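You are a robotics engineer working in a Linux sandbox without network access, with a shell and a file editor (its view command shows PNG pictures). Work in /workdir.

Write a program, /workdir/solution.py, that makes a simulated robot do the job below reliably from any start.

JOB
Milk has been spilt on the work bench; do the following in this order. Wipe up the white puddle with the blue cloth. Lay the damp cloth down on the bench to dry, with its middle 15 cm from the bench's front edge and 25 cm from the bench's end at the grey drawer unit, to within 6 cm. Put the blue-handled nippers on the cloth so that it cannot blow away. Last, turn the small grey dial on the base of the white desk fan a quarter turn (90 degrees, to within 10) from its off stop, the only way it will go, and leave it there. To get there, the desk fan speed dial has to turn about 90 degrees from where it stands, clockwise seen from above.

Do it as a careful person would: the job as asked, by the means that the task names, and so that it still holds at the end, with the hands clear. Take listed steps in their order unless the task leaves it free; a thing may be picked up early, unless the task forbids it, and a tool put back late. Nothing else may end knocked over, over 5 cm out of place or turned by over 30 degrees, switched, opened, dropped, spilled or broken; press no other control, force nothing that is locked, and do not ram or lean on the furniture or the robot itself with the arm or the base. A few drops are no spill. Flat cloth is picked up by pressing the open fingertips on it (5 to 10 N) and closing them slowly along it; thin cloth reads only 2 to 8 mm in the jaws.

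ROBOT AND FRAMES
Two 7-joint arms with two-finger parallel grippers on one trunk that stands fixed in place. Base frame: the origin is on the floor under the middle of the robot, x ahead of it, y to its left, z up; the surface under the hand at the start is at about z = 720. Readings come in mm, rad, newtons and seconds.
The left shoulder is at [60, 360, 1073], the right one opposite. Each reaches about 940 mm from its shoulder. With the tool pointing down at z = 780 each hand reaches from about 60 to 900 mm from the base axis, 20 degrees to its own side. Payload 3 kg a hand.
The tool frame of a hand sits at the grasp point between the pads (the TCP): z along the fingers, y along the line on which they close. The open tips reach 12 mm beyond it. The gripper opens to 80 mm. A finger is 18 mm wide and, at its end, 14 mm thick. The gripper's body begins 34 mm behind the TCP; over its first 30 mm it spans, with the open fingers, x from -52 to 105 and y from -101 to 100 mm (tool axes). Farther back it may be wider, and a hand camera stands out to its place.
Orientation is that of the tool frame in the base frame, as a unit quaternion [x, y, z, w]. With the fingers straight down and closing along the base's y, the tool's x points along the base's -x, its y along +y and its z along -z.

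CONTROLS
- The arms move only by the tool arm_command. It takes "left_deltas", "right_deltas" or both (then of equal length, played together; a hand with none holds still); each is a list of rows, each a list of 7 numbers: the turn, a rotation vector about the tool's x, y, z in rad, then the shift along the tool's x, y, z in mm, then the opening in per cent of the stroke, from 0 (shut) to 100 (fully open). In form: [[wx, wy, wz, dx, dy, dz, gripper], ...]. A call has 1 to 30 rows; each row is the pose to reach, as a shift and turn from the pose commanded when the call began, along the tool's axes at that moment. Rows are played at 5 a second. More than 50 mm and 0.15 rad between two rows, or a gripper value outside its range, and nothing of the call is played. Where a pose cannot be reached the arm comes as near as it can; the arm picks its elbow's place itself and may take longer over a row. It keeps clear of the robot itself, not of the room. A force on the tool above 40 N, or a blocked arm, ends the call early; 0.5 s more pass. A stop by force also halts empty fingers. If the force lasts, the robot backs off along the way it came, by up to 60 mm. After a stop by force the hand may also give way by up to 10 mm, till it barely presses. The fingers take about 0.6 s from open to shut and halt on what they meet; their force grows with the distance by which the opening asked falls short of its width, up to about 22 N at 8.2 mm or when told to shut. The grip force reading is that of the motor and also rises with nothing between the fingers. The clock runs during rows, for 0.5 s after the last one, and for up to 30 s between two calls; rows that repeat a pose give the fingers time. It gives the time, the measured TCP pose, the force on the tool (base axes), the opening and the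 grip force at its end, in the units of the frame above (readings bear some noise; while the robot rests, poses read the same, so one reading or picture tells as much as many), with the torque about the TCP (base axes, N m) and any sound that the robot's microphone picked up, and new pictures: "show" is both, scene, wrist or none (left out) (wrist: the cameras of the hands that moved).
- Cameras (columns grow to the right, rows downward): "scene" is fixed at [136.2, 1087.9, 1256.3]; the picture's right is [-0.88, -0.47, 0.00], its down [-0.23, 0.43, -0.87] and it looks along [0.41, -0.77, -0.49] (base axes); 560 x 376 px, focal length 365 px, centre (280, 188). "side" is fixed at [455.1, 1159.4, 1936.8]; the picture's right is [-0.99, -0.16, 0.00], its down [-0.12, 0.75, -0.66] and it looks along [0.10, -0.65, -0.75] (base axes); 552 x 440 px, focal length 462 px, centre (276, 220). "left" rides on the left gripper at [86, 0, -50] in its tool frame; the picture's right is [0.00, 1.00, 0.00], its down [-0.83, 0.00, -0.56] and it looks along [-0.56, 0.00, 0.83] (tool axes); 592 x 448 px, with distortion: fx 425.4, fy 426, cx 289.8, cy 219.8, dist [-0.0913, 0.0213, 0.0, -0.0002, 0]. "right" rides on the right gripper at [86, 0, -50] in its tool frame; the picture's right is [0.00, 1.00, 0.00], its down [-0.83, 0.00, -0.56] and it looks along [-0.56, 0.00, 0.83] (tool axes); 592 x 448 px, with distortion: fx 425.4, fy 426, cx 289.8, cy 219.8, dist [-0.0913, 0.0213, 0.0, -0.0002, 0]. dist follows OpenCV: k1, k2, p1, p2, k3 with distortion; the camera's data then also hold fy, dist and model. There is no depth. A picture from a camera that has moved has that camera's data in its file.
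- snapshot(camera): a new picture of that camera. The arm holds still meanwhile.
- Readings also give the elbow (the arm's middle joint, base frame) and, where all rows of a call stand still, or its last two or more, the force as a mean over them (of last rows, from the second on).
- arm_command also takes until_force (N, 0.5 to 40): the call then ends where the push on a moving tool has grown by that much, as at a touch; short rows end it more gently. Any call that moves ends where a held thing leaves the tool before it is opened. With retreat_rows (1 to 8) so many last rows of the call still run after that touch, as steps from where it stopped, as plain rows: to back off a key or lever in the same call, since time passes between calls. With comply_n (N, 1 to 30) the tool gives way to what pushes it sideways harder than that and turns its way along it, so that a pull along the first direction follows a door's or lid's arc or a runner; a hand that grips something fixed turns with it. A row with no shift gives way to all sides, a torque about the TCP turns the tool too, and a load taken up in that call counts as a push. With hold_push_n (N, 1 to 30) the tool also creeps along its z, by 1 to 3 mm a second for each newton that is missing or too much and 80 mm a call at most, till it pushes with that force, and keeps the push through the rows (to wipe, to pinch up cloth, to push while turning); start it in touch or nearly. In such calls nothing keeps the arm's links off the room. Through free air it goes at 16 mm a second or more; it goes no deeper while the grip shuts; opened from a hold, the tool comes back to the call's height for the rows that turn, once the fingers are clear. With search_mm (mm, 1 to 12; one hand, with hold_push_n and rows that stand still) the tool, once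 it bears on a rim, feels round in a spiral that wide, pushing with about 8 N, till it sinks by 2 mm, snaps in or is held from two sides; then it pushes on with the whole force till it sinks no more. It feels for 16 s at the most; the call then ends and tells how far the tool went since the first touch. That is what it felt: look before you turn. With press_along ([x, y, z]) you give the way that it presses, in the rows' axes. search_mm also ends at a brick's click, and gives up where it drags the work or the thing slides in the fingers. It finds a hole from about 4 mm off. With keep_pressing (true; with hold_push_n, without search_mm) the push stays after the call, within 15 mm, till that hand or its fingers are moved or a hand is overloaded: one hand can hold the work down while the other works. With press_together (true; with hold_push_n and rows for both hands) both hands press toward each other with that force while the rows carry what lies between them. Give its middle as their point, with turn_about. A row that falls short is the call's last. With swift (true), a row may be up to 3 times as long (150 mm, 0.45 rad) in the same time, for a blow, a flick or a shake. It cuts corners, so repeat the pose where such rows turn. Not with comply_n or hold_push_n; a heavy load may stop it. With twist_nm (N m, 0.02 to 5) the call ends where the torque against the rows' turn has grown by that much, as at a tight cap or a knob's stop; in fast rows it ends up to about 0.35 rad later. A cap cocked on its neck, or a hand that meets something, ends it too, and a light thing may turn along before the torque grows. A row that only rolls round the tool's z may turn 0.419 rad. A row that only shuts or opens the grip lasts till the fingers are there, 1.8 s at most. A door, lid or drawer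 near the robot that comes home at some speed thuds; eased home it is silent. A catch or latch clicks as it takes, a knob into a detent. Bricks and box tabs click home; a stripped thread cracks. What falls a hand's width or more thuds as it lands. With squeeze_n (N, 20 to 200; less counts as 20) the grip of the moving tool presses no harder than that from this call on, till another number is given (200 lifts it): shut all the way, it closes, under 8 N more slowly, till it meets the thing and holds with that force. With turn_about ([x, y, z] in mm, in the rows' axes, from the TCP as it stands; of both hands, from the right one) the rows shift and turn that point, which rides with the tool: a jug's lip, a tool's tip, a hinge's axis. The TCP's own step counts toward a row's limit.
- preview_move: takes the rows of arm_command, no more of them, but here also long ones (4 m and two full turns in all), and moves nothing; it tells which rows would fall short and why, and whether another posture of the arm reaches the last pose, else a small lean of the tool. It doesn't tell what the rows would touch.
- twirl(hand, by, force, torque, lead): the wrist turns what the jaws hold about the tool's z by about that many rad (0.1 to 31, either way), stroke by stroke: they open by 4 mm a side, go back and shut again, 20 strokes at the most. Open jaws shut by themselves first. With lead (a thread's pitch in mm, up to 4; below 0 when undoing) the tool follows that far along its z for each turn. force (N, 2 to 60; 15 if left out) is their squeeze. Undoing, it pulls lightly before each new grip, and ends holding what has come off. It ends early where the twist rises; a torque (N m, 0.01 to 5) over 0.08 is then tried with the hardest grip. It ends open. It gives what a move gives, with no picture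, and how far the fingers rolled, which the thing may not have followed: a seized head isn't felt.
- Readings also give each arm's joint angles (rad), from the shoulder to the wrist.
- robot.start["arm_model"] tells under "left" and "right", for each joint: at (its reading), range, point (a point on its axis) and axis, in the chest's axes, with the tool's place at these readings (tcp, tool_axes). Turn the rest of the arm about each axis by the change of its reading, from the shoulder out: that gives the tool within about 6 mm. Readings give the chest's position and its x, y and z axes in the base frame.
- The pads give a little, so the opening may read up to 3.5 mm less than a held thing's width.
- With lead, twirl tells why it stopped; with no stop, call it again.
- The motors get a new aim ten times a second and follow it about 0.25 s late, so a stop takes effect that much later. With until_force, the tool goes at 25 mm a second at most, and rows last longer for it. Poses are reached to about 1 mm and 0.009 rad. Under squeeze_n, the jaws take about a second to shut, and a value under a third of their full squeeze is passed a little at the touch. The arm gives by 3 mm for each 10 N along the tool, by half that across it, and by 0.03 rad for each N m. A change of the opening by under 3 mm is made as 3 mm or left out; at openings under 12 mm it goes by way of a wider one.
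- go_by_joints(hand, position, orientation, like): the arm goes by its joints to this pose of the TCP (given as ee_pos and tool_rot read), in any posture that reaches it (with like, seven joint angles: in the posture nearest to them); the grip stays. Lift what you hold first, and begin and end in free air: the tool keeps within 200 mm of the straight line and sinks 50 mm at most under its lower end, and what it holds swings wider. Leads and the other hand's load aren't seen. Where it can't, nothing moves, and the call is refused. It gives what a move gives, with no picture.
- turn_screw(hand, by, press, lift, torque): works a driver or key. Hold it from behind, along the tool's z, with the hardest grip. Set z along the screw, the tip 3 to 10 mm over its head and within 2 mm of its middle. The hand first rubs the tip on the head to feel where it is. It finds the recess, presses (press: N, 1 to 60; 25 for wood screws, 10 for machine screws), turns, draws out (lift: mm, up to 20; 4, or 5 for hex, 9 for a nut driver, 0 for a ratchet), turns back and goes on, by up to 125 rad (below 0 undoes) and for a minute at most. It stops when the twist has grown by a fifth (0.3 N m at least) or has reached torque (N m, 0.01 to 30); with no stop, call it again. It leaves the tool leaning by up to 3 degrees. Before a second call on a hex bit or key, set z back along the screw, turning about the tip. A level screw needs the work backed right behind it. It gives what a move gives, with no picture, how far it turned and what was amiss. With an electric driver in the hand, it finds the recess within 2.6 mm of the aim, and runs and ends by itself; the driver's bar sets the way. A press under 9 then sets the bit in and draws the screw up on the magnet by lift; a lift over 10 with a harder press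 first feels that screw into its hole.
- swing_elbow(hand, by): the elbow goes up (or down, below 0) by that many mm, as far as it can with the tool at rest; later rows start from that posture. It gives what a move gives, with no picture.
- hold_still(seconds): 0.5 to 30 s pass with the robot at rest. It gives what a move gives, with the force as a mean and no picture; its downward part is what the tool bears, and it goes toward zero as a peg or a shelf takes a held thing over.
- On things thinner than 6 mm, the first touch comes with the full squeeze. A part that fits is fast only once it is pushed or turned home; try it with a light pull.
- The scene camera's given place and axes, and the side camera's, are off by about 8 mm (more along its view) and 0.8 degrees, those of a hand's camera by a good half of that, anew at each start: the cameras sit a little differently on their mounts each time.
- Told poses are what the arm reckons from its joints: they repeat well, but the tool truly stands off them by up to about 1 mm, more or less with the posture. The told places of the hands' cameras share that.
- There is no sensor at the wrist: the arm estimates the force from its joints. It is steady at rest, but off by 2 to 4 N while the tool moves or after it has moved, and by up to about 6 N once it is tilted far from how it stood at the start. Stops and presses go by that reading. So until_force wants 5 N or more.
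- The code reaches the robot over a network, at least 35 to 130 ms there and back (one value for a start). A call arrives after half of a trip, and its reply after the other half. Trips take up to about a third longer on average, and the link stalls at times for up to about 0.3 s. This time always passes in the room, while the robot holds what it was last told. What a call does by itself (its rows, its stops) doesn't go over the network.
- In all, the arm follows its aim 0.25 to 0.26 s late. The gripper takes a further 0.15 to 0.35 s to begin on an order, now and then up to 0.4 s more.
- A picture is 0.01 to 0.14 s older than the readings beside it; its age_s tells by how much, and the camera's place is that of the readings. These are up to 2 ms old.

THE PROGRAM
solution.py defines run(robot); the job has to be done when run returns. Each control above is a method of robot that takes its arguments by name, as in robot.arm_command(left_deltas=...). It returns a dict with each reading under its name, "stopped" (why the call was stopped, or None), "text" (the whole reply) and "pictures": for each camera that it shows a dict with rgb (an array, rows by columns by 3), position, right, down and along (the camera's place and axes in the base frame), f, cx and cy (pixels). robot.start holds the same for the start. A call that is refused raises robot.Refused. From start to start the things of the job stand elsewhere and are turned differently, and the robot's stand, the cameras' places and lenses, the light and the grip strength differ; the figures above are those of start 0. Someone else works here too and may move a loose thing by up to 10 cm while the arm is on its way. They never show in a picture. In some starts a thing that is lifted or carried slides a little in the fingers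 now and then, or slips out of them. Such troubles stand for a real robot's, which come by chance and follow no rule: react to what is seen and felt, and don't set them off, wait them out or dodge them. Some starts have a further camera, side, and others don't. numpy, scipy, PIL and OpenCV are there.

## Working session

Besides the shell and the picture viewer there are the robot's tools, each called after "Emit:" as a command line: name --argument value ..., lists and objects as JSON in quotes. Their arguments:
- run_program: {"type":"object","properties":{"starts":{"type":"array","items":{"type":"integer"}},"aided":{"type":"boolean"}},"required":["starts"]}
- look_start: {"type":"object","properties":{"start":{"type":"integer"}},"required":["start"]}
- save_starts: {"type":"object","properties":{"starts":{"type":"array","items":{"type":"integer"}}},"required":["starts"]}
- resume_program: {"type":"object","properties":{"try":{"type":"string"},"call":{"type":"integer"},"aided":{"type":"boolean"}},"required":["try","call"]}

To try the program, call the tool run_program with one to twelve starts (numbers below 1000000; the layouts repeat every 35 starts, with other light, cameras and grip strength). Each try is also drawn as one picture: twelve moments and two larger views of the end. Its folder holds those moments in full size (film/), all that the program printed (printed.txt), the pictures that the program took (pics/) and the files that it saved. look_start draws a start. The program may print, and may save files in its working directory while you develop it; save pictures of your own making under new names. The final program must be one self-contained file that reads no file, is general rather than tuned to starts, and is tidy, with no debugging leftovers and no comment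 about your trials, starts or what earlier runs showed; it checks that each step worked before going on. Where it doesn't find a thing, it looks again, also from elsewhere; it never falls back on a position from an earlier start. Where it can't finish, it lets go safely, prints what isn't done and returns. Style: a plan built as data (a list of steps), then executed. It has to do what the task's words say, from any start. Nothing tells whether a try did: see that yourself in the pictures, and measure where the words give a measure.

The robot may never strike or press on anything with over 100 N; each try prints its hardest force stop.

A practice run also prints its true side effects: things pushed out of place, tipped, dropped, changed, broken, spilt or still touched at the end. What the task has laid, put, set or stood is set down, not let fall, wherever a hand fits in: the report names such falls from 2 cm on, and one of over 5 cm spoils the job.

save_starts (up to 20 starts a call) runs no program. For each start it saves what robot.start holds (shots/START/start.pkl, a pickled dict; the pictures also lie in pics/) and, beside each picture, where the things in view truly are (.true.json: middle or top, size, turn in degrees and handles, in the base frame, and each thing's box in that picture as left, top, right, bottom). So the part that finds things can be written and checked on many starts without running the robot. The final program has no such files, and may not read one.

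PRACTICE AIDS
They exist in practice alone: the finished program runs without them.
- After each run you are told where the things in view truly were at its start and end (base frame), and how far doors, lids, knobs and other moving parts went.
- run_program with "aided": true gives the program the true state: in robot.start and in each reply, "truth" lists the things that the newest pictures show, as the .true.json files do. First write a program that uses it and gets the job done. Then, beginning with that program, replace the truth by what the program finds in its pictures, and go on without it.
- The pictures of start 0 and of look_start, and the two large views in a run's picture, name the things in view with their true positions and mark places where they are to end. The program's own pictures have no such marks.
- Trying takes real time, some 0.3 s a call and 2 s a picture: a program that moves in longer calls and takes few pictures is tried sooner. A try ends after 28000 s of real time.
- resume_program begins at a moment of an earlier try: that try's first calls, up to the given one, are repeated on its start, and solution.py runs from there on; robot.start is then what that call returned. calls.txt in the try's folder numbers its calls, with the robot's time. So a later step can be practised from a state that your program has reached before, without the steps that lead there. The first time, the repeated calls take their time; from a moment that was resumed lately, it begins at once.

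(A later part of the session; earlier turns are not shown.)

```bash
cd /workdir; cat src/f_job.py
```

```text
# ---------------------------------------------------------------- what is known

class Job:
    """The two arms, and the latest sighting of each thing."""

    def __init__(self, robot):
        readings = dict(robot.start)
        self.arms = {name: Arm(robot, readings, name) for name in ("left", "right")}
        self.busy = None
        self.bench = self.fan = self.room = self.puddle = self.cloth = self.nippers = None
        self.dial_turned, self.dial_gripped = None, False

    def use(self, name):
        """One arm works at a time; the other waits out of its way."""
        if self.busy != name:
            self.arms["left" if name == "right" else "right"].rest()
            self.busy = name
        return self.arms[name]

    def look_at(self, spot):
        def effort(name):
            return norm(spot - SHOULDER[name]) - 200 * (name == self.busy)
        return self.use(min(self.arms, key=effort)).look_at(spot)

    def seek(self, what, find, look, expected, lookouts):
        """Look where a thing is expected, then along the bench, till it is seen whole."""
        for spot in [expected] * (expected is not None) + [self.bench.place(*place) for place in lookouts]:
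            for _ in range(2):
                found = find(look(spot))
                if found is None:
                    break
                if found.whole:
                    return found
                spot = found.middle
        raise Failure(f"cannot find the {what}")

    def see_cloth(self, expected=None):
        if expected is None and self.cloth is not None:
            expected = self.cloth.middle
        self.cloth = self.seek("cloth", find_cloth, self.look_at, expected,
                               [(250, 650), (200, 450), (200, 200), (250, 900)])
        return self.cloth

    def see_puddle(self):
        def largest(view):
            return next(iter(find_milk(view, self.bench, 1500)), None)
        self.puddle = self.seek("puddle", largest, self.look_at, None, [(180, 450), (180, 200), (180, 700), (180, 900)])

    def see_nippers(self):
        expected = self.nippers.middle if self.nippers else None
        self.nippers = self.seek("nippers", find_nippers, self.use("right").look_at, expected,
                                 [(260, 200), (260, 420), (420, 150), (100, 120), (120, 400), (300, 600)])
        self.room.leave_out(self.nippers)
        return self.nippers

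    def see_fan(self, views):
        lookouts = [(420, 100), (420, 350), (380, 550)]
        while (fan := find_fan(views, self.bench.place(450, 250))) is None:
            if not lookouts:
                raise Failure("cannot find the fan")
            views = [*views, self.use("right").look_at(self.bench.place(*lookouts.pop(0)))]
        if self.fan is None or norm(fan.dial - self.fan.dial) > 8:
            self.fan = fan

    def drying_place(self):
        return self.bench.place(*DRYING_PLACE)


def room_views(job):
    """Views of the bench's end from the left, from the right, and two side by side from the front."""
    arm, bench = job.use("right"), job.bench
    return [arm.view_from(bench.place(*place), height, bench.heading + yaw, pitch) for place, height, yaw, pitch in
            [((300, 430), 330, -55, 35), ((190, -10), 330, 45, 38), ((250, 250), 420, 0, 30), ((170, 250), 420, 0, 30)]]


def map_room(job, views):
    job.see_fan(views)
    job.room = Room(find_clutter(*views[-2:], job.bench), job.bench, job.fan)


def survey(job):
    """Find the bench's corner, tune the right hand's camera on the wood, and map what stands on the bench."""
    for spot in ((400, -350), (330, -480), (400, -200), (500, -450)):
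        overview = job.use("right").view_from(spot, 530, 0, 0)
        job.bench = find_bench(overview)
        if job.bench:
            break
    else:
        raise Failure("cannot find the bench's corner")
    views = room_views(job)
    calibrate([overview, *views], job.bench.place(300, 250))
    job.bench = find_bench(overview) or job.bench
    map_room(job, views)
    job.see_puddle()
    job.see_cloth()


def is_surveyed(job):
    return job.cloth is not None


# ---------------------------------------------------------------- the cloth

PULL_INSET = 22.0    # how far inside the cloth's leading side the fingertips press
CROSSING = 260.0     # how far a hand may go over to the other arm's side


def plan_pull(job, start, end, side, squared):
    """The arm and its first and last pose for a pull with the fingers spread along the leading side."""
    def own_side(name):
        return min(spot[1] * job.arms[name].side for spot in (start, end))

    names = [name for name in sorted(job.arms, key=own_side, reverse=True) if own_side(name) > -CROSSING]
    for name, lean in product(names, (0, -15, -28)):
        arm = job.use(name)
        arm.withdraw()
        yaw = arm.yaw_for(side, [start, end], 180)
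        outward = np.cos(np.radians(yaw - bearing(end - arm.shoulder)))
        if lean == 0 and outward > 0.5 and norm(end - arm.shoulder) < 400:
            continue
        first, last = pose_at(start, TOP + 16, yaw, lean), pose_at(end, TOP + 16, yaw + squared - side, lean)
        if arm.reaches([*arm.way_over(first), last]):
            return arm, first, last
    raise Failure("cannot reach the cloth")


def slide_cloth(job, target, pace=10.0):
    """Press the open fingertips on the cloth near its leading side, and draw it along so that it stays flat."""
    cloth = job.cloth
    side = cloth.side_facing(bearing(target - cloth.middle))
    squared = quarter_turned(job.bench.heading, side)
    lead = cloth.span(unit(side))[1] - cloth.middle @ unit(side) - PULL_INSET
    start, end = cloth.middle + lead * unit(side), target + lead * unit(squared)
    arm, first, last = plan_pull(job, start, end, side, squared)
    arm.go(*arm.way_over(raised(first, 54)))
    if cloth_has_moved(arm.view(), cloth):
        raise Failure("the cloth has moved")
    arm.go(raised(first, 14), step=10)
    arm.sink(TOP + TIP - 4, TOP + 24, step=3)
    if arm.pose[2] > TOP + 34:
        raise Failure("something lies on the cloth")
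    for pose in between([first, last], 30 * pace, 90):
        arm.go(pose_at(pose, arm.pose[2], *pose[3:]), step=pace + 0.5, turn=3,
               hold_push_n=6, press_along=(-arm.axes[2]).tolist())
    if norm(job.see_cloth(target).middle - target) > 35:
        raise Failure("the cloth did not follow")


def wipe(job):
    """Line the cloth up with the puddle, draw it slowly over the milk, and draw it back to bare the spot."""
    bench = job.bench
    lane, spill = bench.measure(job.puddle.middle)
    away = np.sign(spill - DRYING_PLACE[1])
    offset, along = bench.measure(job.see_cloth().middle) - [lane, 0]
    if abs(offset) > 15:
        slide_cloth(job, bench.place(lane, along))
    if abs(along - spill + 20 * away) > 20:
        slide_cloth(job, bench.place(lane, spill - 20 * away), pace=6)
    slide_cloth(job, bench.place(lane, spill + 185 * away), pace=8)


def milk_is_gone(job):
    view = job.look_at(job.puddle.middle)
    place = view.colours_at(job.puddle.points, TOP + 1)
    remains = [patch for patch in find_milk(view, job.bench, 80) if norm(patch.middle - job.puddle.middle) < 110]
    return place.wood.mean() > 0.9 and not remains


def lay_cloth(job):
    slide_cloth(job, job.drying_place())


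def cloth_is_laid(job):
    return norm(job.see_cloth().middle - job.drying_place()) < 25


# ---------------------------------------------------------------- the nippers

Hold = namedtuple("Hold", "spot slant width skews drawback")     # spot and slant are in the nippers' own frame
Grasp = namedtuple("Grasp", "hold pose opening held")

SKEWS = (0, 12, -12, 24, -24, 35, -35)
HOLDS = [                                    # taken by one handle, the nippers keep still while the fingers close
    Hold((52, 20.5), 5, 9, SKEWS[:3], 0),
    Hold((52, -20.5), -5, 9, SKEWS[:3], 0),
    Hold((38, 0), 0, 46, SKEWS, 14),
    Hold((25, 0), 0, 38, SKEWS, 17),
    Hold((52, 0), 0, 50, SKEWS, 20),
    Hold((-8, 0), 0, 28, SKEWS, 34),
]
HOVER = 80.0
EMPTY = 3.0                                  # the fingers' gap when they hold nothing
LOW_CARRIES = ((10, 28), (10, 40), (4, 28), (4, 40))             # room to spare, and height over the bench
HIGH_CARRIES = ((4, 80),)


def grasps(job, arm, target):
    """The ways to take the nippers from above that leave the hand clear of everything, best first."""
    nippers, ranked = job.nippers, []
    for hold in HOLDS:
        spot = nippers.at(hold.spot)
        for skew, flip, lean in product(hold.skews, (0, 180), (0, -20, 20)):
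            heading, slant = nippers.heading + skew, np.radians(abs(skew))
            yaw = arm.yaw_for(heading + hold.slant + flip, [spot, target])
            twist = max(abs(yaw - bearing(place - arm.shoulder) - WRIST_MIDDLE[arm.name]) for place in (spot, target))
            opening = min(80.0, hold.width / np.cos(slant) + 18 * np.tan(slant) + 19)
            pose = pose_at(spot, TOP + TIP + 2.5 + abs(lean) / 8, yaw, lean)
            room = job.room.clearance([pose], hand_shape(opening))
            if room > 4 and twist < 160 and job.bench.measure(spot).min() > 5:
                cost = hold.drawback + 0.5 * abs(skew) + abs(lean) + twist / 20 - 2 * min(room, 14)
                ranked.append((cost, Grasp(hold, pose, opening, Nippers(spot - turned(hold.spot, heading), heading))))
    return [grasp for _, grasp in sorted(ranked, key=lambda entry: entry[0])]


def carry_route(job, grasp, target, carries):
    """The lowest and shortest clear way from a grasp to over a target, as poses; None if there is none."""
    start = grasp.pose[:2]
    end = target + start - grasp.held.middle
    shape, load = hand_shape(grasp.opening), grasp.held.body() - start
    detours = [(start + end) / 2] + [start + far * unit(angle) for far in (50, 110) for angle in range(0, 360, 30)]
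    detours.sort(key=lambda spot: norm(spot - start) + norm(spot - end))
    for margin, lift in carries:
        in_the_way = spatial.cKDTree(job.room.taller_than(lift - 8)[:, :2])
        for detour in detours:
            route = [pose_at(spot, grasp.pose[2] + lift, *grasp.pose[3:]) for spot in (start, detour, end)]
            path = between(route, 12, 90)
            if in_the_way.query([pose[:2] + load for pose in path])[0].min() > margin \
                    and all(job.room.clearance([pose], shape) > margin for pose in route[:1] + path):
                return route
    return None


def plan_carry(job, arm, target):
    for carries, grasp in product((LOW_CARRIES, HIGH_CARRIES), grasps(job, arm, target)[:30]):
        route = carry_route(job, grasp, target, carries)
        approach = arm.way_over(grasp.pose)
        if route and job.room.clearance(between(approach[:2], 25, 90), hand_shape(80)) > 4 \
                and arm.reaches([*approach, *route, raised(route[-1], grasp.pose[2] - route[-1][2])]):
            return grasp, route
    map_room(job, room_views(job))
    raise Failure("no clear way to take the nippers")


def move_nippers(job, target):
    """Take the nippers from above, carry them low, and set them down with their middle on a target."""
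    arm = job.use("right")
    grasp, route = plan_carry(job, arm, target)
    arm.opening = grasp.opening
    arm.go(*arm.way_over(raised(grasp.pose, HOVER)))
    view = arm.view()
    in_sight = view.colours_at(job.nippers.body(), TOP + 7).seen.mean() > 0.7
    seen = find_nippers(view, job.nippers.middle) if in_sight else job.nippers
    if seen is None or norm(seen.middle - job.nippers.middle) > 8 or abs(wrap(seen.heading - job.nippers.heading)) > 8:
        raise Failure("the nippers have moved")
    yaw = grasp.pose[3] + wrap(seen.heading - job.nippers.heading)
    arm.go(pose_at(seen.at(grasp.hold.spot), grasp.pose[2] + 16, yaw, grasp.pose[4]), step=15)
    if arm.sink(grasp.pose[2], grasp.pose[2] + 6):
        if arm.pose[2] > grasp.pose[2] + 6:
            raise Failure("the fingers did not get down beside the nippers")
        arm.go(raised(arm.pose, 2))
    arm.set_opening(0, pace=grasp.opening / 6, wait=4)
    try:
        if arm.gap < EMPTY:
            raise Failure("the fingers missed the nippers")
        arm.go(route[0], step=10)
        arm.go(*route[1:], raised(route[-1], grasp.pose[2] + 22 - route[-1][2]), step=15)
    finally:
        set_down(arm, grasp)
        job.nippers = Nippers(grasp.held.rivet + (arm.pose - grasp.pose)[:2], grasp.held.heading)
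    arm.withdraw()


def set_down(arm, grasp):
    """Lower what the fingers still hold till it rests, then let go of it slowly."""
    if arm.gap > EMPTY:
        if arm.sink(grasp.pose[2] - 3, grasp.pose[2] + 10):
            arm.follow([raised(arm.pose, 1.5)])
        arm.set_opening(min(arm.gap + 30, grasp.opening), pace=3.1)


def cloth_lane(job):
    """Points that the cloth will pass over on its way to the puddle and on to the drying place."""
    bench = job.bench
    corner = bench.place(bench.measure(job.puddle.middle)[0], bench.measure(job.cloth.middle)[1])
    stops = [pose_at(spot, TOP, 0) for spot in (job.cloth.middle, corner, job.puddle.middle, job.drying_place())]
    half = np.sqrt(job.cloth.area) / 2
    square = turned(lattice(*[np.linspace(-half, half, 15)] * 2), bench.heading)
    return spatial.cKDTree(np.concatenate([stop[:2] + square for stop in stops[:1] + between(stops, 40, 90)]))


def lane_is_clear(job):
    return cloth_lane(job).query(job.see_nippers().body())[0].min() > 18


def park_nippers(job):
    """Put the nippers on the roomiest spot beside the cloth's lane."""
    places = lattice(np.arange(40, 460, 10), np.arange(40, 560, 10))
    spots = job.bench.place(*places.T)
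    clutter, tall = job.room.clutter, job.room.taller_than(35)
    reach = np.linalg.norm(spots - SHOULDER["right"], axis=1)
    margins = [cloth_lane(job).query(spots)[0] - 85, places.min(1) - 75, reach - 330, 680 - reach,
               spatial.cKDTree(clutter[:, :2]).query(spots)[0] - 65, spatial.cKDTree(tall[:, :2]).query(spots)[0] - 90]
    merit = np.minimum(np.min(margins, axis=0), 20) - 0.1 * np.linalg.norm(spots - job.drying_place(), axis=1)
    move_nippers(job, spots[merit.argmax()])


def weigh_down_cloth(job):
    if norm(job.cloth.middle - job.drying_place()) > 35:
        lay_cloth(job)
    else:
        move_nippers(job, job.cloth.middle)


def nippers_hold_cloth(job):
    cloth, nippers = job.see_cloth(), job.see_nippers()
    return norm(cloth.middle - job.drying_place()) < 35 and cloth.depth_of(nippers.body()) > 5


# ---------------------------------------------------------------- the dial

DIAL_LEAN = 46.0                             # lets the hand pass under the cage with its camera off the bench
DIAL_OPENING = 56.0
DIAL_STEPS = np.arange(0, 121, 30)           # where the mark may be, from the direction of the stem
STROKE = 31.0                                # how far the hand can turn under the cage
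WAY_OUT = ((4, 4, DIAL_LEAN), (55, 14, 41), (110, 60, 38), (200, 160, 42))    # back from the dial, up, lean


def dial_pose(fan, yaw, back=4.0, up=0.0, lean=DIAL_LEAN):
    return pose_at(fan.dial - back * unit(yaw), Fan.KNOB + 3 + up, yaw, lean)


def dial_is_turned(job):
    """Look at the dial's mark from two sides; at the off stop it points to the fan's stem."""
    arm, fan = job.use("right"), job.fan
    views = [arm.view_from(fan.dial - far * unit(fan.heading + yaw), height, fan.heading + yaw, pitch)
             for far, height, yaw, pitch in ((215, 210, 25, 48), (215, 230, 0, 45))]
    first, second = (fit_dial([view], fan.dial, fan.heading - DIAL_STEPS) for view in views)
    if first.likeness + second.likeness < 0.9 or norm(first.axis - second.axis) > 8 \
            or abs(wrap(first.mark - second.mark)) > 6:
        map_room(job, room_views(job))
        raise Failure("the dial is not seen where it was")
    fan.dial, mark = (first.axis + second.axis) / 2, (first.mark + wrap(second.mark, first.mark)) / 2
    if not job.dial_gripped and abs(wrap(mark - fan.heading)) < 15:
        fan.heading = mark
    job.dial_turned = wrap(fan.heading - mark, DIAL_TURN)
    print(f"The dial stands at {job.dial_turned:.0f} degrees.")
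    return abs(job.dial_turned - DIAL_TURN) < 5


def plan_reach(job, arm):
    """The direction and the posture in which the arm has the most room to reach in and turn."""
    fan, plans = job.fan, []
    for slant in (0, 7, -7, 14, -14):
        yaw = fan.heading + slant
        poses = [dial_pose(fan, yaw + turn) for turn in (0, STROKE / 2, -STROKE / 2, 0)]
        path = between(poses + [dial_pose(fan, yaw, *place) for place in WAY_OUT], 25, 6)
        for roll in np.arange(-1.0, 0.5, 0.15):
            rough = np.array([np.radians(bearing(fan.dial - arm.shoulder)), 1.05, 0, 1.65, 0, -0.35, roll])
            joints = arm.linkage.moved(rough, poses[0], moving=6, rounds=12)
            room, joints = arm.linkage.rehearse(joints, path, job.room.taller_than(20))
            plans.append((min(room, 45) - abs(slant), yaw, joints))
    return max(plans, key=lambda plan: plan[0])[1:]


def turn_dial(job):
    """Reach in under the cage and turn the knob in short strokes, opening the fingers between them."""
    arm, fan = job.use("right"), job.fan
    missing = DIAL_TURN - job.dial_turned
    strokes = int(np.ceil(abs(missing) / STROKE))
    yaw, posture = plan_reach(job, arm)
    first, last = (dial_pose(fan, yaw + share * missing / strokes) for share in (0.5, -0.5))
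    way_out = [dial_pose(fan, yaw, *place) for place in WAY_OUT]
    arm.opening = DIAL_OPENING
    arm.go(pose_at(way_out[-1], way_out[-1][2], yaw, 10))
    arm.take_posture(way_out[-1], posture)
    path = between([arm.pose, *way_out[::-1], first, last], 25, 6)
    if arm.linkage.rehearse(arm.reading("joint angles"), path, job.room.taller_than(20))[0] < 5:
        raise Failure("no room for the wrist")
    arm.way_out = way_out[1:]
    arm.go(*way_out[:0:-1], step=20)
    arm.go(way_out[0], step=8, until_force=8)
    arm.way_out = way_out
    for _ in range(strokes):
        arm.go(first, turn=4)
        try:
            arm.set_opening(20, pace=8, wait=3)
            if not 26 < arm.gap < 36:
                raise Failure("the fingers missed the dial")
            job.dial_gripped = True
            arm.go(last, turn=3)
        finally:
            arm.set_opening(DIAL_OPENING)
    arm.withdraw()
```

```bash
cd /workdir; cat src/a_head.py src/e_arm.py src/g_plan.py; cat dev/build.sh
```

```text
"""Wipe up the milk, lay the cloth out to dry, weigh it down with the nippers, turn the fan's dial.

Lengths are in mm and angles in degrees. A hand's pose is (x, y, z, yaw, lean): with no yaw and no
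lean the fingers point down and close along the base's y; a positive lean tips them away from the
hand's camera.
"""
from collections import namedtuple
from contextlib import suppress
from itertools import product

import cv2
import numpy as np
from scipy import ndimage, optimize, spatial
from scipy.spatial.transform import Rotation

TOP = 720.0                                  # height of the bench top
TRAVEL = TOP + 260                           # a height at which the hands pass over what stands on it
TIP = 12.0                                   # how far the fingertips reach beyond the tool point
CAMERA = np.array([86.0, 0.0, -50.0])        # the hand camera's place in the tool frame
CAMERA_PITCH = 34.0                          # its angle to the fingers
SHOULDER = {"left": np.array([60.0, 360.0]), "right": np.array([60.0, -360.0])}
WRIST_MIDDLE = {"left": -45.0, "right": 45.0}    # the middle of a hand's yaw range, from the arm's direction
SHOULDER_HEIGHT = 1073.0
WRIST_BACK, WRIST_ASIDE = 207.0, 88.0        # where the wrist sits, along the tool's axis and off it
FOLDED = 260.0                               # how near the wrist may come to the shoulder

DRYING_PLACE = (150.0, 250.0)                # from the bench's front edge and from its end
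DIAL_TURN = 90.0                             # clockwise seen from above


class Failure(Exception):
    """A step cannot be finished."""


def unit(angle):
    return np.array([np.cos(np.radians(angle)), np.sin(np.radians(angle))])


def bearing(vector):
    return float(np.degrees(np.arctan2(vector[1], vector[0])))


def wrap(angle, about=0.0):
    return (angle - about + 180.0) % 360.0 - 180.0 + about


def quarter_turned(angle, about):
    """The angle plus as many quarter turns as bring it nearest to another."""
    return (angle - about + 45.0) % 90.0 - 45.0 + about


def norm(vector):
    return float(np.linalg.norm(vector))


def turned(points, angle):
    """Points of the plane, turned about the origin."""
    return np.asarray(points, float) @ np.array([unit(angle), unit(angle + 90)])


def at_height(points, z):
    points = np.asarray(points, float)
    return np.concatenate([points, np.full(points.shape[:-1] + (1,), float(z))], -1)


def tool_axes(yaw, lean):
    return Rotation.from_euler("ZY", [yaw, -lean], degrees=True).as_matrix() * [-1.0, 1.0, -1.0]


def lattice(*steps):
    return np.array(list(product(*steps)), float)


def disc(diameter):
    size = int(diameter) | 1
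    return cv2.getStructuringElement(cv2.MORPH_ELLIPSE, (size, size))


def grown(mask, diameter):
    return cv2.dilate(mask.astype(np.uint8), disc(diameter)) > 0


def opened(mask, diameter):
    return cv2.morphologyEx(mask.astype(np.uint8), cv2.MORPH_OPEN, disc(diameter)) > 0


def blobs(mask, least=1):
    """The connected parts of a mask with at least so many cells, largest first."""
    count, labels, stats, _ = cv2.connectedComponentsWithStats(mask.astype(np.uint8))
    order = sorted(range(1, count), key=lambda k: -stats[k, cv2.CC_STAT_AREA])
    return [labels == k for k in order if stats[k, cv2.CC_STAT_AREA] >= least]


# ---------------------------------------------------------------- moving

def pose_at(xy, z, yaw, lean=0.0):
    return np.array([xy[0], xy[1], z, yaw, lean], float)


def raised(pose, by):
    return pose + [0, 0, by, 0, 0]


def camera_pose(xy, height, yaw, pitch):
    """The pose that holds the camera over a spot, looking so far ahead of straight down."""
    lean = pitch - CAMERA_PITCH
    return np.array([*(np.array([*xy, TOP + height]) - tool_axes(yaw, lean) @ CAMERA), yaw, lean])


def between(poses, step, turn):
    """Poses along the straight lines through the given ones, without the first."""
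    path = []
    for start, end in zip(poses, poses[1:]):
        change = end - start
        count = max(1, int(np.ceil(max(norm(change[:3]) / step, norm(change[3:]) / turn))))
        path += [start + change * k / count for k in range(1, count + 1)]
    return path


class Arm:
    def __init__(self, robot, readings, name):
        self.robot, self.readings, self.name = robot, readings, name
        self.shoulder = SHOULDER[name]
        self.side = np.sign(self.shoulder[1])
        self.linkage = Linkage(robot.start, name)
        self.mount = Mount()
        self.opening = 80.0
        self.yaw = 0.0
        self.way_out = []

    def reading(self, key):
        return np.array(self.readings[f"{self.name}_{key}"], float)

    @property
    def gap(self):
        return float(self.reading("finger_gap"))

    @property
    def axes(self):
        return Rotation.from_quat(self.reading("tool_rot")).as_matrix()

    @property
    def pose(self):
        axes = self.axes
        yaw = wrap(bearing(axes[:, 1]) - 90, self.yaw)
        return np.array([*self.reading("ee_pos"), yaw, np.degrees(np.arcsin(axes[:2, 2] @ unit(yaw)))])

    def rows(self, path):
        origin, axes = self.reading("ee_pos"), self.axes
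        return [[float(value) for value in (*Rotation.from_matrix(axes.T @ tool_axes(*pose[3:])).as_rotvec(),
                                            *((pose[:3] - origin) @ axes), self.opening / 0.8)] for pose in path]

    def play(self, rows, **options):
        reply = self.robot.arm_command(**{f"{self.name}_deltas": rows}, **options)
        self.readings.update(reply)
        return reply["stopped"]

    def kept_off(self, pose):
        """The pose, moved outward where the arm would fold up too far; poses on the bench stay as they are."""
        wrist = pose[:3] - WRIST_BACK * tool_axes(*pose[3:])[:, 2]
        away = wrist[:2] - self.shoulder
        needed = WRIST_ASIDE + np.sqrt(max(FOLDED ** 2 - (wrist[2] - SHOULDER_HEIGHT) ** 2, 0))
        push = np.clip(needed - norm(away), 0, max(pose[2] - TOP - 35, 0))
        return pose + [*(push * unit(bearing(away))), 0, 0, 0]

    def follow(self, poses, step=40.0, turn=7.0, **options):
        """Go through the poses; gives the reason if the arm was stopped on the way."""
        path = between([self.pose, *map(self.kept_off, between([self.pose, *poses], step, turn))], step + 1, turn + 0.5)
        for first in range(0, len(path), 30):
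            part = path[first:first + 30]
            stopped = self.play(self.rows(part), **options)
            self.yaw = part[len(part) // 2][3]
            self.yaw = self.pose[3]
            if stopped:
                return stopped
            if norm((self.pose - part[-1])[:2]) > 12 or norm((self.pose - part[-1])[3:]) > 5:
                return "the arm fell short"
        return None

    def go(self, *poses, **options):
        stopped = self.follow(poses, **options)
        if stopped:
            raise Failure(stopped)

    def reaches(self, poses):
        paths = [between([self.pose, *poses], step, 45) for step in (50, 100, 400)]
        rows = self.rows(map(self.kept_off, next((path for path in paths if len(path) <= 30), paths[-1])))
        try:
            return "short" not in self.robot.preview_move(**{f"{self.name}_deltas": rows})["text"]
        except self.robot.Refused:
            return False

    def yaw_for(self, yaw, spots, period=360.0):
        """Of the yaws that differ by whole periods, the one that suits the wrist best over these spots."""
        easiest = np.mean([bearing(spot - self.shoulder) for spot in spots]) + WRIST_MIDDLE[self.name]
        return (yaw - easiest + period / 2) % period - period / 2 + easiest

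    def way_over(self, pose):
        """Turn high up where the hand is, go across, and come straight down."""
        here = self.pose
        return [pose_at(here, max(here[2], TRAVEL), *pose[3:]), pose_at(pose, TRAVEL, *pose[3:]), pose]

    def sink(self, lowest, highest, step=2.0):
        """Go down till something bears the hand, and tell whether it does; a touch too high up is tried again."""
        for _ in range(3):
            stopped = self.follow([pose_at(self.pose, lowest, *self.pose[3:])], step=step, until_force=6)
            if not stopped or self.pose[2] < highest:
                break
        return bool(stopped)

    def set_opening(self, opening, pace=80.0, wait=2):
        """Move the fingers by so many mm a row."""
        count = max(1, int(np.ceil(abs(opening - self.gap) / pace)))
        openings = [*np.linspace(self.gap, opening, count + 1)[1:]] + [opening] * wait
        self.opening = opening
        self.play([[0.0] * 6 + [float(np.clip(value / 0.8, 0, 100))] for value in openings[-30:]])

    def withdraw(self):
        """Leave the work by the way that was noted on coming in, then go straight up."""
        while self.way_out:
            self.go(self.way_out[0], step=15)
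            del self.way_out[0]
        if self.pose[2] < TRAVEL - 80:
            self.go(raised(self.pose, 40), step=15)
            self.opening = 80.0
            self.go(pose_at(self.pose, TRAVEL, *self.pose[3:]))

    def rest(self):
        self.withdraw()
        pose = pose_at(self.shoulder + [300, 170 * self.side], TOP + 350, 0)
        if norm(self.pose - pose) > 10:
            self.go(pose_at(self.pose, max(self.pose[2], TRAVEL), *self.pose[3:]), pose)
        self.untwist()

    def untwist(self):
        """Bring the elbow back over the line from the shoulder to the hand, where it has drifted off."""
        if np.abs(self.reading("joint angles")[[2, 4]]).max() > 0.55:
            outward = np.radians(bearing(self.pose[:2] - self.shoulder))
            self.take_posture(self.pose, [outward, -0.4, 0, 2.5, 0, 1.2, outward - np.radians(self.pose[3])])

    def take_posture(self, pose, joints):
        """Go to a pose in free air with the joints as near as may be to these, if the arm can."""
        with suppress(self.robot.Refused):
            self.readings.update(self.robot.go_by_joints(
                hand=self.name, position=pose[:3].tolist(), like=[float(angle) for angle in joints],
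                orientation=Rotation.from_matrix(tool_axes(*pose[3:])).as_quat().tolist()))

    def view(self):
        """A picture from the hand's camera, once the arm has settled."""
        self.readings.update(self.robot.hold_still(seconds=0.5))
        return View(self.robot.snapshot(camera=self.name)["pictures"][self.name], self.mount, self.gap)

    def view_from(self, xy, height, yaw, pitch):
        self.withdraw()
        self.opening = 80.0
        self.go(camera_pose(xy, height, yaw, pitch))
        return self.view()

    def look_at(self, spot, height=400.0):
        """A view of a spot from the shoulder's side, with the spot well clear of the fingers."""
        yaw = bearing(spot - self.shoulder)
        back = max(np.clip(norm(spot - self.shoulder) - 280, 0, 190), norm(spot - self.shoulder) - 560)
        view = self.view_from(spot - back * unit(yaw), height, yaw, np.degrees(np.arctan2(back, height)) + 5)
        self.untwist()
        return view


# ---------------------------------------------------------------- the plan

Step = namedtuple("Step", "name is_done action tries")

PLAN = [
    Step("look over the bench", is_surveyed, survey, 3),
    Step("clear the cloth's way to the puddle", lane_is_clear, park_nippers, 6),
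    Step("wipe up the milk", milk_is_gone, wipe, 5),
    Step("clear the cloth's way to the drying place", lane_is_clear, park_nippers, 6),
    Step("lay the cloth out to dry", cloth_is_laid, lay_cloth, 5),
    Step("put the nippers on the cloth", nippers_hold_cloth, weigh_down_cloth, 7),
    Step("turn the fan's dial", dial_is_turned, turn_dial, 4),
    Step("see that the nippers still hold the cloth", nippers_hold_cloth, weigh_down_cloth, 3),
]


def carry_out(job, step, errors):
    """Look, and act till the step is seen to be done or its tries are used up."""
    for tries_left in range(step.tries, -1, -1):
        try:
            if step.is_done(job):
                return True
            if tries_left:
                step.action(job)
        except errors as error:
            print(f"{step.name}: {error}")
    return False


def run(robot):
    job = Job(robot)
    errors = (Failure, robot.Refused, ValueError, cv2.error)
    for number, step in enumerate(PLAN):
        if not carry_out(job, step, errors):
            print("Not done:", "; ".join(step.name for step in PLAN[number:]))
            break
    else:
        print("All done.")
    for arm in job.arms.values():
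        try:
            arm.rest()
        except errors as error:
            print(f"The {arm.name} hand could not go back: {error}")
#!/bin/bash
cd /workdir; cat src/[a-z]_*.py > solution.py
[ "$1" = final ] || cat dev/spy.py >> solution.py
python3 -c "import ast;ast.parse(open('solution.py').read())" && wc -l solution.py
```

```bash
cd /workdir; cp solution.py dev/final_024.py; cat dev/spy.py dev/trace.py; cat /tmp/c.py; cat dev/wrist.py; for s in 220 214 240; do echo == $s; cat runs/024_start$s/printed.txt; ls runs/024_start$s; done; dev/build.sh
```

```text
# ======== dev hooks (not part of the final program)
import pickle as _pk, sys as _sys
class _Spy:
    def __init__(s, robot):
        s._r = robot; s.start = robot.start; s.Refused = robot.Refused; s.log = []; s.n = 0
    def __getattr__(s, name):
        f = getattr(s._r, name)
        def call(**kw):
            fr = _sys._getframe(1); names = []
            while fr and len(names) < 7:
                names.append(fr.f_code.co_name); fr = fr.f_back
            rep = f(**kw); s.n += 1
            s.log.append(dict(n=s.n, call=name, kw=kw, who=names, rep=dict(rep)))
            t = rep.get('text', '')
            for l in t.split('\n'):
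                if any(w in l for w in ('leant', 'thud', 'out of reach', 'left the', 'slip', 'blocked')): print('  !', s.n, names[:5], l[:140])
            return rep
        return call
_run = run
def run(robot):
    spy = _Spy(robot)
    try: _run(spy)
    finally: _pk.dump(dict(log=spy.log, start=dict(robot.start)), open('log.pkl', 'wb'))
import sys,pickle,numpy as np
from scipy.spatial.transform import Rotation as R
d=sys.argv[1]; a,b=(int(sys.argv[2]),int(sys.argv[3])) if len(sys.argv)>2 else (0,999)
for e in pickle.load(open(f'/workdir/runs/{d}/log.pkl','rb'))['log']:
    if not a<=e['n']<=b: continue
    r=e['rep']; who='<'.join([w for w in e['who'] if w not in('play','follow','go','carry_out','run')][:3])
    if e['call'] in('snapshot',): print(e['n'],'snap',e['kw']['camera'],who); continue
    if e['call']=='preview_move': print(e['n'],'preview',r['text'][:130]); continue
    h=e['kw'].get('hand') or ('left' if 'left_deltas' in e['kw'] else 'right')
    M=R.from_quat(r[h+'_tool_rot']).as_matrix(); yaw=np.degrees(np.arctan2(M[1,1],M[0,1]))-90
    lean=np.degrees(np.arcsin(M[0,2]*np.cos(np.radians(yaw))+M[1,2]*np.sin(np.radians(yaw))))
    print(e['n'],'%.0fs'%r['time'],h[0],e['call'][:2],np.round(r[h+'_ee_pos']).astype(int).tolist(),'%.0f/%.0f'%((yaw+180)%360-180,lean),'g%.0f'%r[h+'_finger_gap'],np.round(r[h+'_joint angles'],1).tolist(),who,(r['stopped'] or '')[:14])
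import pickle,numpy as np,sys
from scipy.spatial.transform import Rotation as R
for d in sys.argv[1:]:
    l=pickle.load(open(f'/workdir/runs/{d}/log.pkl','rb')); print(d)
    for e in l['log']:
        if not ('turn_dial' in e['who'] or 'dial_is_turned' in e['who']): continue
        r=e['rep']; t=[t for t in (r.get('truth') or []) if t['name']=='desk fan speed dial']
        if e['call']=='snapshot':
            if t: print('   ',e['n'],'snap true',t[0]['now'],t[0]['centre'])
            continue
        if 'right_tool_rot' not in r or 'dial_is_turned' in e['who']: continue
        M=R.from_quat(r['right_tool_rot']).as_matrix()
        snd=[x for x in r['text'].split('\n') if 'click' in x or 'sound' in x.lower()]
        if r['right_finger_gap']<45 or snd: print('   ',e['n'],e['who'][1:3],'yaw %.1f'%(np.degrees(np.arctan2(M[1,1],M[0,1]))-90),np.round(r['right_ee_pos'],1),'gap',r['right_finger_gap'],'F',np.round(r['right_force'],1),'T',np.round(r['right_torque'],2),snd)
import sys,pickle,json,numpy as np
sys.path.insert(0,'/workdir/dev')
from kin import Kin
from scipy.spatial import cKDTree
from scipy.spatial.transform import Rotation as R
def shift(s):
    T=json.load(open(f'/workdir/shots/{s%35}/pics/000_scene.true.json'))['things']
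    top=[t for t in T if t['name'].startswith('bare')][0]['top']; return np.array([top[0]-375,top[1]-130,0])
def cyl(c,r,z0,z1,rs=None):
    a=np.linspace(0,2*np.pi,int(3*r)); return np.array([[c[0]+q*np.cos(t),c[1]+q*np.sin(t),z] for t in a for z in np.arange(z1,z0,-4) for q in (rs or [r])])
OBS=dict(post=cyl((590,-350),14,720,780,[7,14]),tub=cyl((720,-140),58,720,785),run=cyl((650,-20),8,720,763),
  drawer=np.array([[x,-562,z] for x in range(476,900,5) for z in range(720,893,4)],float),bench=np.array([[x,y,720] for x in range(450,800,8) for y in range(-450,0,8)],float))
def gaps(K,q,off):
    P,A,t,M=K.fk(q); w=P[5]-off; ax=A[5]; out={}
    for k,O in OBS.items():
        d=O-w; s=d@ax; rad=np.linalg.norm(d-s[:,None]*ax,axis=1)
        a=np.maximum(s-128,-48-s)+12; b=rad-48+12
        out[k]=(np.hypot(np.maximum(a,0),np.maximum(b,0))+np.minimum(np.maximum(a,b),0)-12).min()
    return w,ax,out
if __name__=='__main__':
    d=sys.argv[1]; l=pickle.load(open(f'/workdir/runs/{d}/log.pkl','rb')); K=Kin(l['start']['arm_model']['right']); off=shift(int(d.split('start')[1]))
    rows=[]
    for e in l['log']:
        if 'turn_dial' in e['who'] and e['call']=='arm_command':
            r=e['rep']; q=r['right_joint angles']; w,ax,g=gaps(K,q,off); M=R.from_quat(r['right_tool_rot']).as_matrix()
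            k=min(g,key=g.get); rows.append((g[k],k,e['n'],q[5]))
            if len(sys.argv)>2 and 'set_opening' not in e['who']: print(e['n'],'yaw %.0f'%(np.degrees(np.arctan2(M[1,1],M[0,1]))-90),'w',w.round(),'ax',ax.round(2),'j6 %.2f'%q[5],{k:round(v) for k,v in g.items() if v<45},'LEANT' if 'leant' in r['text'] else '')
    if rows: print(d,'least gap %.0f %s call %d'%min(rows)[:3],'least j6 %.2f'%min(r[3] for r in rows))
== 220
The dial stands at 0 degrees.
turn the fan's dial: stopped in row 3 (right hand): the force on the tool passed its limit at 40 N (the readings are from after the stop); the commanded pose is now the measured one
The dial stands at 30 degrees.
turn the fan's dial: stopped in row 3 (right hand): the force on the tool passed its limit at 40 N (the readings are from after the stop); the commanded pose is now the measured one
The dial stands at 60 degrees.
The dial stands at 93 degrees.
All done.
calls.txt
film
film.png
pics
printed.txt
solution.py
== 214
The dial stands at 0 degrees.
turn the fan's dial: stopped in row 2 (right hand): the force on the tool passed its limit at 40 N (the readings are from after the stop); the commanded pose is now the measured one
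The dial stands at 93 degrees.
All done.
calls.txt
film
film.png
pics
printed.txt
solution.py
== 240
The dial stands at 0 degrees.
The dial stands at 94 degrees.
All done.
calls.txt
film
film.png
pics
printed.txt
solution.py
1261 solution.py
```

View /workdir/runs/024_start220/film.png

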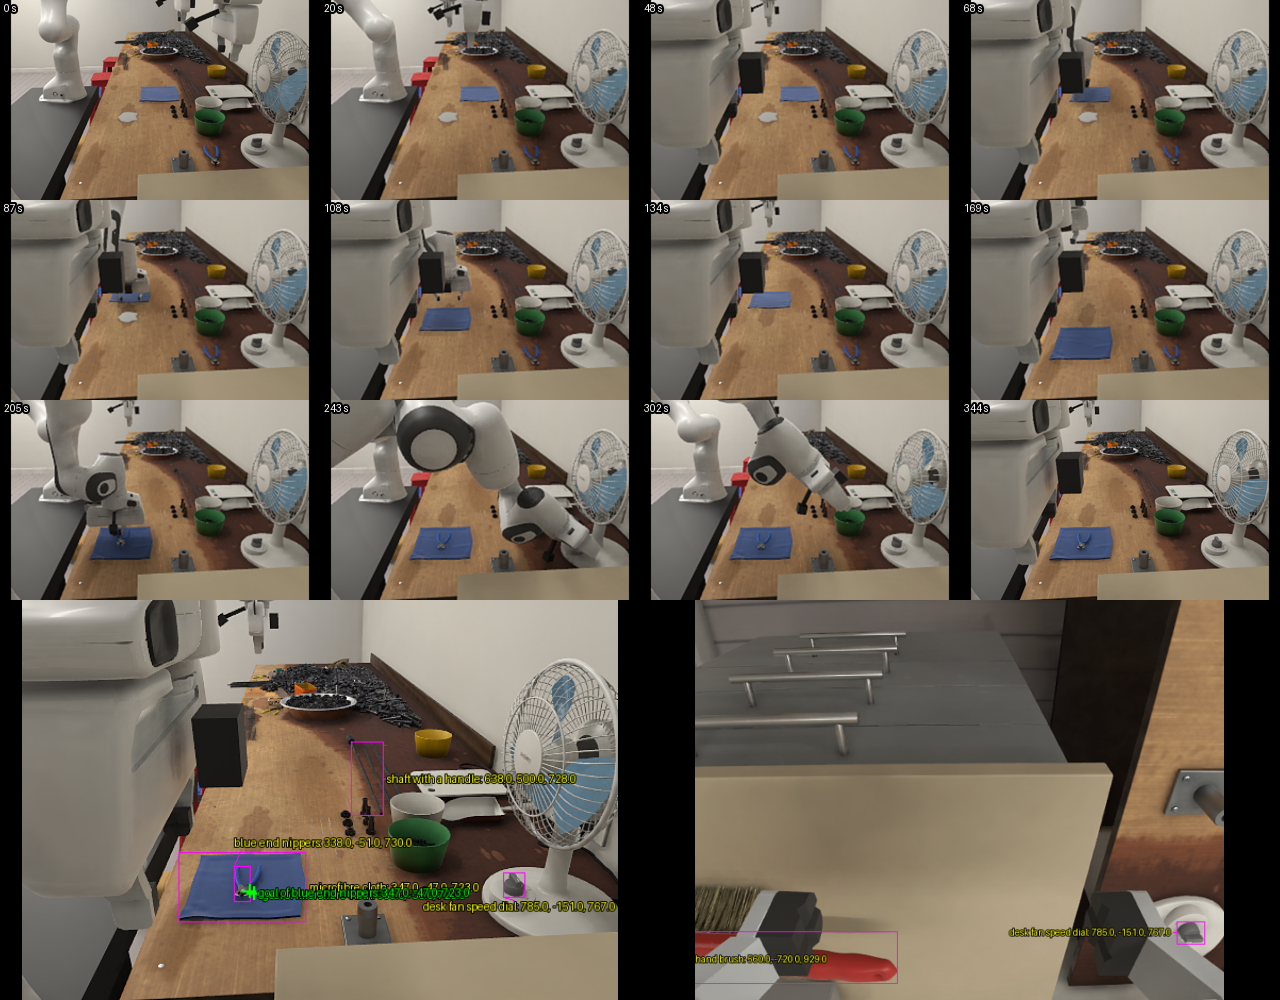

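Emit:
run_program --starts '[220,214,240]'

```text
start 220: the program ran to its end; ended at 287 s after 172 calls; force stops 0; side effects: none; picture: runs/025_start220/film.png
truly, at the start (base frame, mm): microfibre cloth middle [503.0, 398.0, 723.0], its own corners [[403.0, 501.0, 725.0], [398.0, 304.0, 723.0], [596.0, 298.0, 723.0], [602.0, 495.0, 724.0]], 100% lying open; bare front of the bench top [325.0, 280.0, 720.0], turned -90.0 degrees; blue end nippers middle [638.0, -149.0, 725.0], turned 93.0 degrees; desk fan speed dial middle [785.0, -150.0, 767.0], turned to 0.0 degrees (shut 0.0, open 120.0); desk fan vanes middle [813.0, -150.0, 985.0], turned to 0.0 degrees (shut 0.0, open 180.0); desk fan middle [855.0, -150.0, 919.0], turned -90.0 degrees; handle of the blue end nippers middle [657.0, -146.0, 725.0], turned to 15.0 degrees (shut 0.0, open 15.0); single runner middle [600.0, 220.0, 742.0], turned -90.0 degrees; single runner middle [600.0, 175.0, 742.0], turned -70.0 degrees; single notch middle [555.0, 220.0, 726.0], turned -90.0 degrees; green tub middle [670.0, 10.0, 753.0], turned -90.0 degrees; single notch middle [555.0, 175.0, 726.0], turned -75.0 degrees; single runner middle [600.0, 130.0, 742.0], turned -50.0 degrees; white tub middle [700.0, 140.0, 753.0], turned -90.0 degrees; single notch middle [555.0, 130.0, 726.0], turned -60.0 degrees; parts scale tare button middle [784.0, 315.0, 739.0], slid to -0.0 (shut 0.0, open 2.0)
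truly, at the end (base frame, mm): microfibre cloth middle [348.0, -51.0, 723.0], its own corners [[249.0, 52.0, 725.0], [244.0, -145.0, 723.0], [441.0, -151.0, 723.0], [447.0, 46.0, 724.0]], 100% lying open; bare front of the bench top [325.0, 280.0, 720.0], turned -90.0 degrees; blue end nippers middle [339.0, -54.0, 730.0], turned 94.0 degrees; desk fan speed dial middle [784.0, -150.0, 767.0], turned to 90.3 degrees (shut 0.0, open 120.0); hand brush middle [560.0, -720.0, 929.0], turned -90.0 degrees; shaft with a handle middle [638.0, 500.0, 728.0], turned -177.0 degrees
truly, parts that move: desk fan speed dial turns from 0 (shut) to 120 (open) degrees: 0 at the start, 0 to 90.3 on the way, 90.3 at the end; desk fan vanes turns from 0 (shut) to 180 (open) degrees: 0 at the start, 0 to 31489.4 on the way, 31489.4 at the end; handle of the blue end nippers turns from 0 (shut) to 15 (open) degrees: 15 at the start, 15 to 15 on the way, 15 at the end; parts scale tare button slides from 0 (shut) to 2 (open) mm: -0 at the start, -0 to -0 on the way, -0 at the end; spare end of the long tie wire turns from -130 (shut) to 130 (open) degrees: 0 at the start, 0 to 0 on the way, 0 at the end; spare end of the long tie wire turns from -130 (shut) to 130 (open) degrees: 0 at the start, 0 to 0 on the way, 0 at the end; spare end of the long tie wire turns from -130 (shut) to 130 (open) degrees: 0 at the start, 0 to 0 on the way, 0 at the end; spare end of the long tie wire turns from -130 (shut) to 130 (open) degrees: 0 at the start, 0 to 0 on the way, 0 at the end
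The dial stands at 0 degrees.
The dial stands at 92 degrees.
All done.

start 214: the program ran to its end; ended at 315 s after 184 calls; force stops 0; side effects: none; picture: runs/025_start214/film.png
truly, at the start (base frame, mm): microfibre cloth middle [553.0, 298.0, 723.0], its own corners [[453.0, 401.0, 725.0], [448.0, 204.0, 723.0], [646.0, 198.0, 723.0], [652.0, 395.0, 724.0]], 100% lying open; bare front of the bench top [375.0, 180.0, 720.0], turned -90.0 degrees; blue end nippers middle [556.0, -75.0, 725.0], turned 17.0 degrees; desk fan speed dial middle [835.0, -250.0, 767.0], turned to 0.0 degrees (shut 0.0, open 120.0); desk fan vanes middle [863.0, -250.0, 985.0], turned to 0.0 degrees (shut 0.0, open 180.0); single runner middle [650.0, 120.0, 742.0], turned -90.0 degrees; single notch middle [605.0, 120.0, 726.0], turned -90.0 degrees; single runner middle [650.0, 75.0, 742.0], turned -70.0 degrees; single notch middle [605.0, 75.0, 726.0], turned -75.0 degrees; single runner middle [650.0, 30.0, 742.0], turned -50.0 degrees; white tub middle [750.0, 40.0, 753.0], turned -90.0 degrees; parts scale tare button middle [834.0, 215.0, 739.0], slid to -0.0 (shut 0.0, open 2.0); single notch middle [605.0, 30.0, 726.0], turned -60.0 degrees; shaft with a handle middle [688.0, 400.0, 728.0], turned -177.0 degrees; umbrella shaft middle [723.0, 400.0, 724.0], turned 0.0 degrees; umbrella shaft middle [757.0, 400.0, 724.0], turned 0.0 degrees
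truly, at the end (base frame, mm): microfibre cloth middle [397.0, -142.0, 723.0], its own corners [[296.0, -41.0, 725.0], [294.0, -238.0, 723.0], [491.0, -241.0, 723.0], [495.0, -44.0, 724.0]], 100% lying open; bare front of the bench top [375.0, 180.0, 720.0], turned -90.0 degrees; blue end nippers middle [396.0, -134.0, 730.0], turned 18.0 degrees; desk fan speed dial middle [833.0, -250.0, 767.0], turned to 90.1 degrees (shut 0.0, open 120.0); hand brush middle [610.0, -820.0, 929.0], turned -90.0 degrees
truly, parts that move: desk fan speed dial turns from 0 (shut) to 120 (open) degrees: 0 at the start, 0 to 90.3 on the way, 90.1 at the end; desk fan vanes turns from 0 (shut) to 180 (open) degrees: 0 at the start, 0 to 31843.4 on the way, 31843.4 at the end; parts scale tare button slides from 0 (shut) to 2 (open) mm: -0 at the start, -0 to -0 on the way, -0 at the end; handle of the blue end nippers turns from 0 (shut) to 15 (open) degrees: 15 at the start, 15 to 15 on the way, 15 at the end; spare end of the long tie wire turns from -130 (shut) to 130 (open) degrees: 0 at the start, 0 to 0 on the way, 0 at the end; spare end of the long tie wire turns from -130 (shut) to 130 (open) degrees: 0 at the start, 0 to 0 on the way, 0 at the end; spare end of the long tie wire turns from -130 (shut) to 130 (open) degrees: 0 at the start, 0 to 0 on the way, 0 at the end; spare end of the long tie wire turns from -130 (shut) to 130 (open) degrees: 0 at the start, 0 to 0 on the way, 0 at the end
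The dial stands at 0 degrees.
The dial stands at 91 degrees.
All done.

start 240: the program ran to its end; ended at 312 s after 186 calls; force stops 0; side effects: none; picture: runs/025_start240/film.png
truly, at the start (base frame, mm): microfibre cloth middle [552.0, 198.0, 723.0], its own corners [[453.0, 302.0, 725.0], [448.0, 105.0, 723.0], [646.0, 98.0, 723.0], [652.0, 295.0, 724.0]], 100% lying open; bare front of the bench top [375.0, 80.0, 720.0], turned -90.0 degrees; blue end nippers middle [519.0, -127.0, 726.0], turned -175.0 degrees; desk fan speed dial middle [835.0, -350.0, 767.0], turned to 0.0 degrees (shut 0.0, open 120.0); desk fan vanes middle [863.0, -350.0, 985.0], turned to 0.0 degrees (shut 0.0, open 180.0); single runner middle [650.0, 20.0, 742.0], turned -90.0 degrees; single notch middle [605.0, 20.0, 726.0], turned -90.0 degrees; green tub middle [720.0, -190.0, 753.0], turned -90.0 degrees; spare end of the long tie wire middle [565.0, 21.0, 720.0], turned to 0.0 degrees (shut -130.0, open 130.0); single runner middle [650.0, -25.0, 742.0], turned -70.0 degrees; spare end of the long tie wire middle [565.0, 4.0, 720.0], turned to 0.0 degrees (shut -130.0, open 130.0); shaft with a handle middle [688.0, 300.0, 728.0], turned -177.0 degrees; single notch middle [605.0, -25.0, 726.0], turned -75.0 degrees; spare end of the long tie wire middle [567.0, -146.0, 720.0], turned to -0.0 degrees (shut -130.0, open 130.0); spare end of the long tie wire middle [566.0, -14.0, 720.0], turned 91.0 degrees; desk fan middle [905.0, -350.0, 919.0], turned -90.0 degrees
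truly, at the end (base frame, mm): microfibre cloth middle [398.0, -249.0, 723.0], its own corners [[295.0, -149.0, 725.0], [298.0, -346.0, 723.0], [494.0, -345.0, 723.0], [493.0, -148.0, 724.0]], 100% lying open; bare front of the bench top [375.0, 80.0, 720.0], turned -90.0 degrees; blue end nippers middle [398.0, -255.0, 730.0], turned -173.0 degrees; desk fan speed dial middle [834.0, -350.0, 767.0], turned to 91.2 degrees (shut 0.0, open 120.0)
truly, parts that move: desk fan speed dial turns from 0 (shut) to 120 (open) degrees: 0 at the start, 0 to 91.2 on the way, 91.2 at the end; desk fan vanes turns from 0 (shut) to 180 (open) degrees: 0 at the start, 0 to 32297.4 on the way, 32297.4 at the end; spare end of the long tie wire turns from -130 (shut) to 130 (open) degrees: 0 at the start, 0 to 0 on the way, 0 at the end; spare end of the long tie wire turns from -130 (shut) to 130 (open) degrees: 0 at the start, 0 to 0 on the way, 0 at the end; spare end of the long tie wire turns from -130 (shut) to 130 (open) degrees: -0 at the start, -0 to -0 on the way, -0 at the end; spare end of the long tie wire turns from -130 (shut) to 130 (open) degrees: 0 at the start, 0 to 0 on the way, 0 at the end; handle of the blue end nippers turns from 0 (shut) to 15 (open) degrees: 15 at the start, 15 to 15 on the way, 15 at the end; spare end of the long tie wire turns from -130 (shut) to 130 (open) degrees: -0 at the start, -0 to -0 on the way, -0 at the end
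The dial stands at 0 degrees.
The dial stands at 92 degrees.
All done.
```

```bash
cd /workdir; head -5 runs/024_start220/calls.txt; grep -n -i "stop" runs/024_start{220,214,240}/calls.txt | cut -c1-250; sed -n 140,185p runs/024_start220/calls.txt | cut -c1-200
```

```text
1 2.6 s arm_command
2 4.8 s arm_command
3 5.9 s hold_still
4 6.0 s snapshot
5 9.2 s arm_command
140 238.2 s arm_command
141 239.8 s arm_command
142 242.6 s arm_command
143 245.4 s arm_command
144 247.9 s arm_command
145 248.9 s arm_command
146 250.8 s arm_command
147 253.0 s arm_command
148 254.6 s arm_command
149 257.0 s arm_command
150 259.0 s arm_command
151 260.1 s hold_still
152 260.2 s snapshot
153 261.8 s arm_command
154 262.9 s hold_still
155 263.0 s snapshot
156 266.1 s arm_command
157 268.9 s go_by_joints
158 272.0 s arm_command
159 274.6 s arm_command
160 276.1 s arm_command
161 278.7 s arm_command
162 281.3 s arm_command
163 282.9 s arm_command
164 283.9 s arm_command
165 285.1 s arm_command
166 286.5 s arm_command
167 288.1 s arm_command
168 290.6 s arm_command
169 292.6 s arm_command
170 293.7 s hold_still
171 293.8 s snapshot
172 295.2 s arm_command
173 296.4 s hold_still
174 296.5 s snapshot
175 299.6 s arm_command
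176 302.5 s go_by_joints
177 305.5 s arm_command
178 308.2 s arm_command
179 309.8 s arm_command
180 312.4 s arm_command
181 315.0 s arm_command
182 316.8 s arm_command
183 318.2 s arm_command
184 319.6 s arm_command
185 321.2 s arm_command
```

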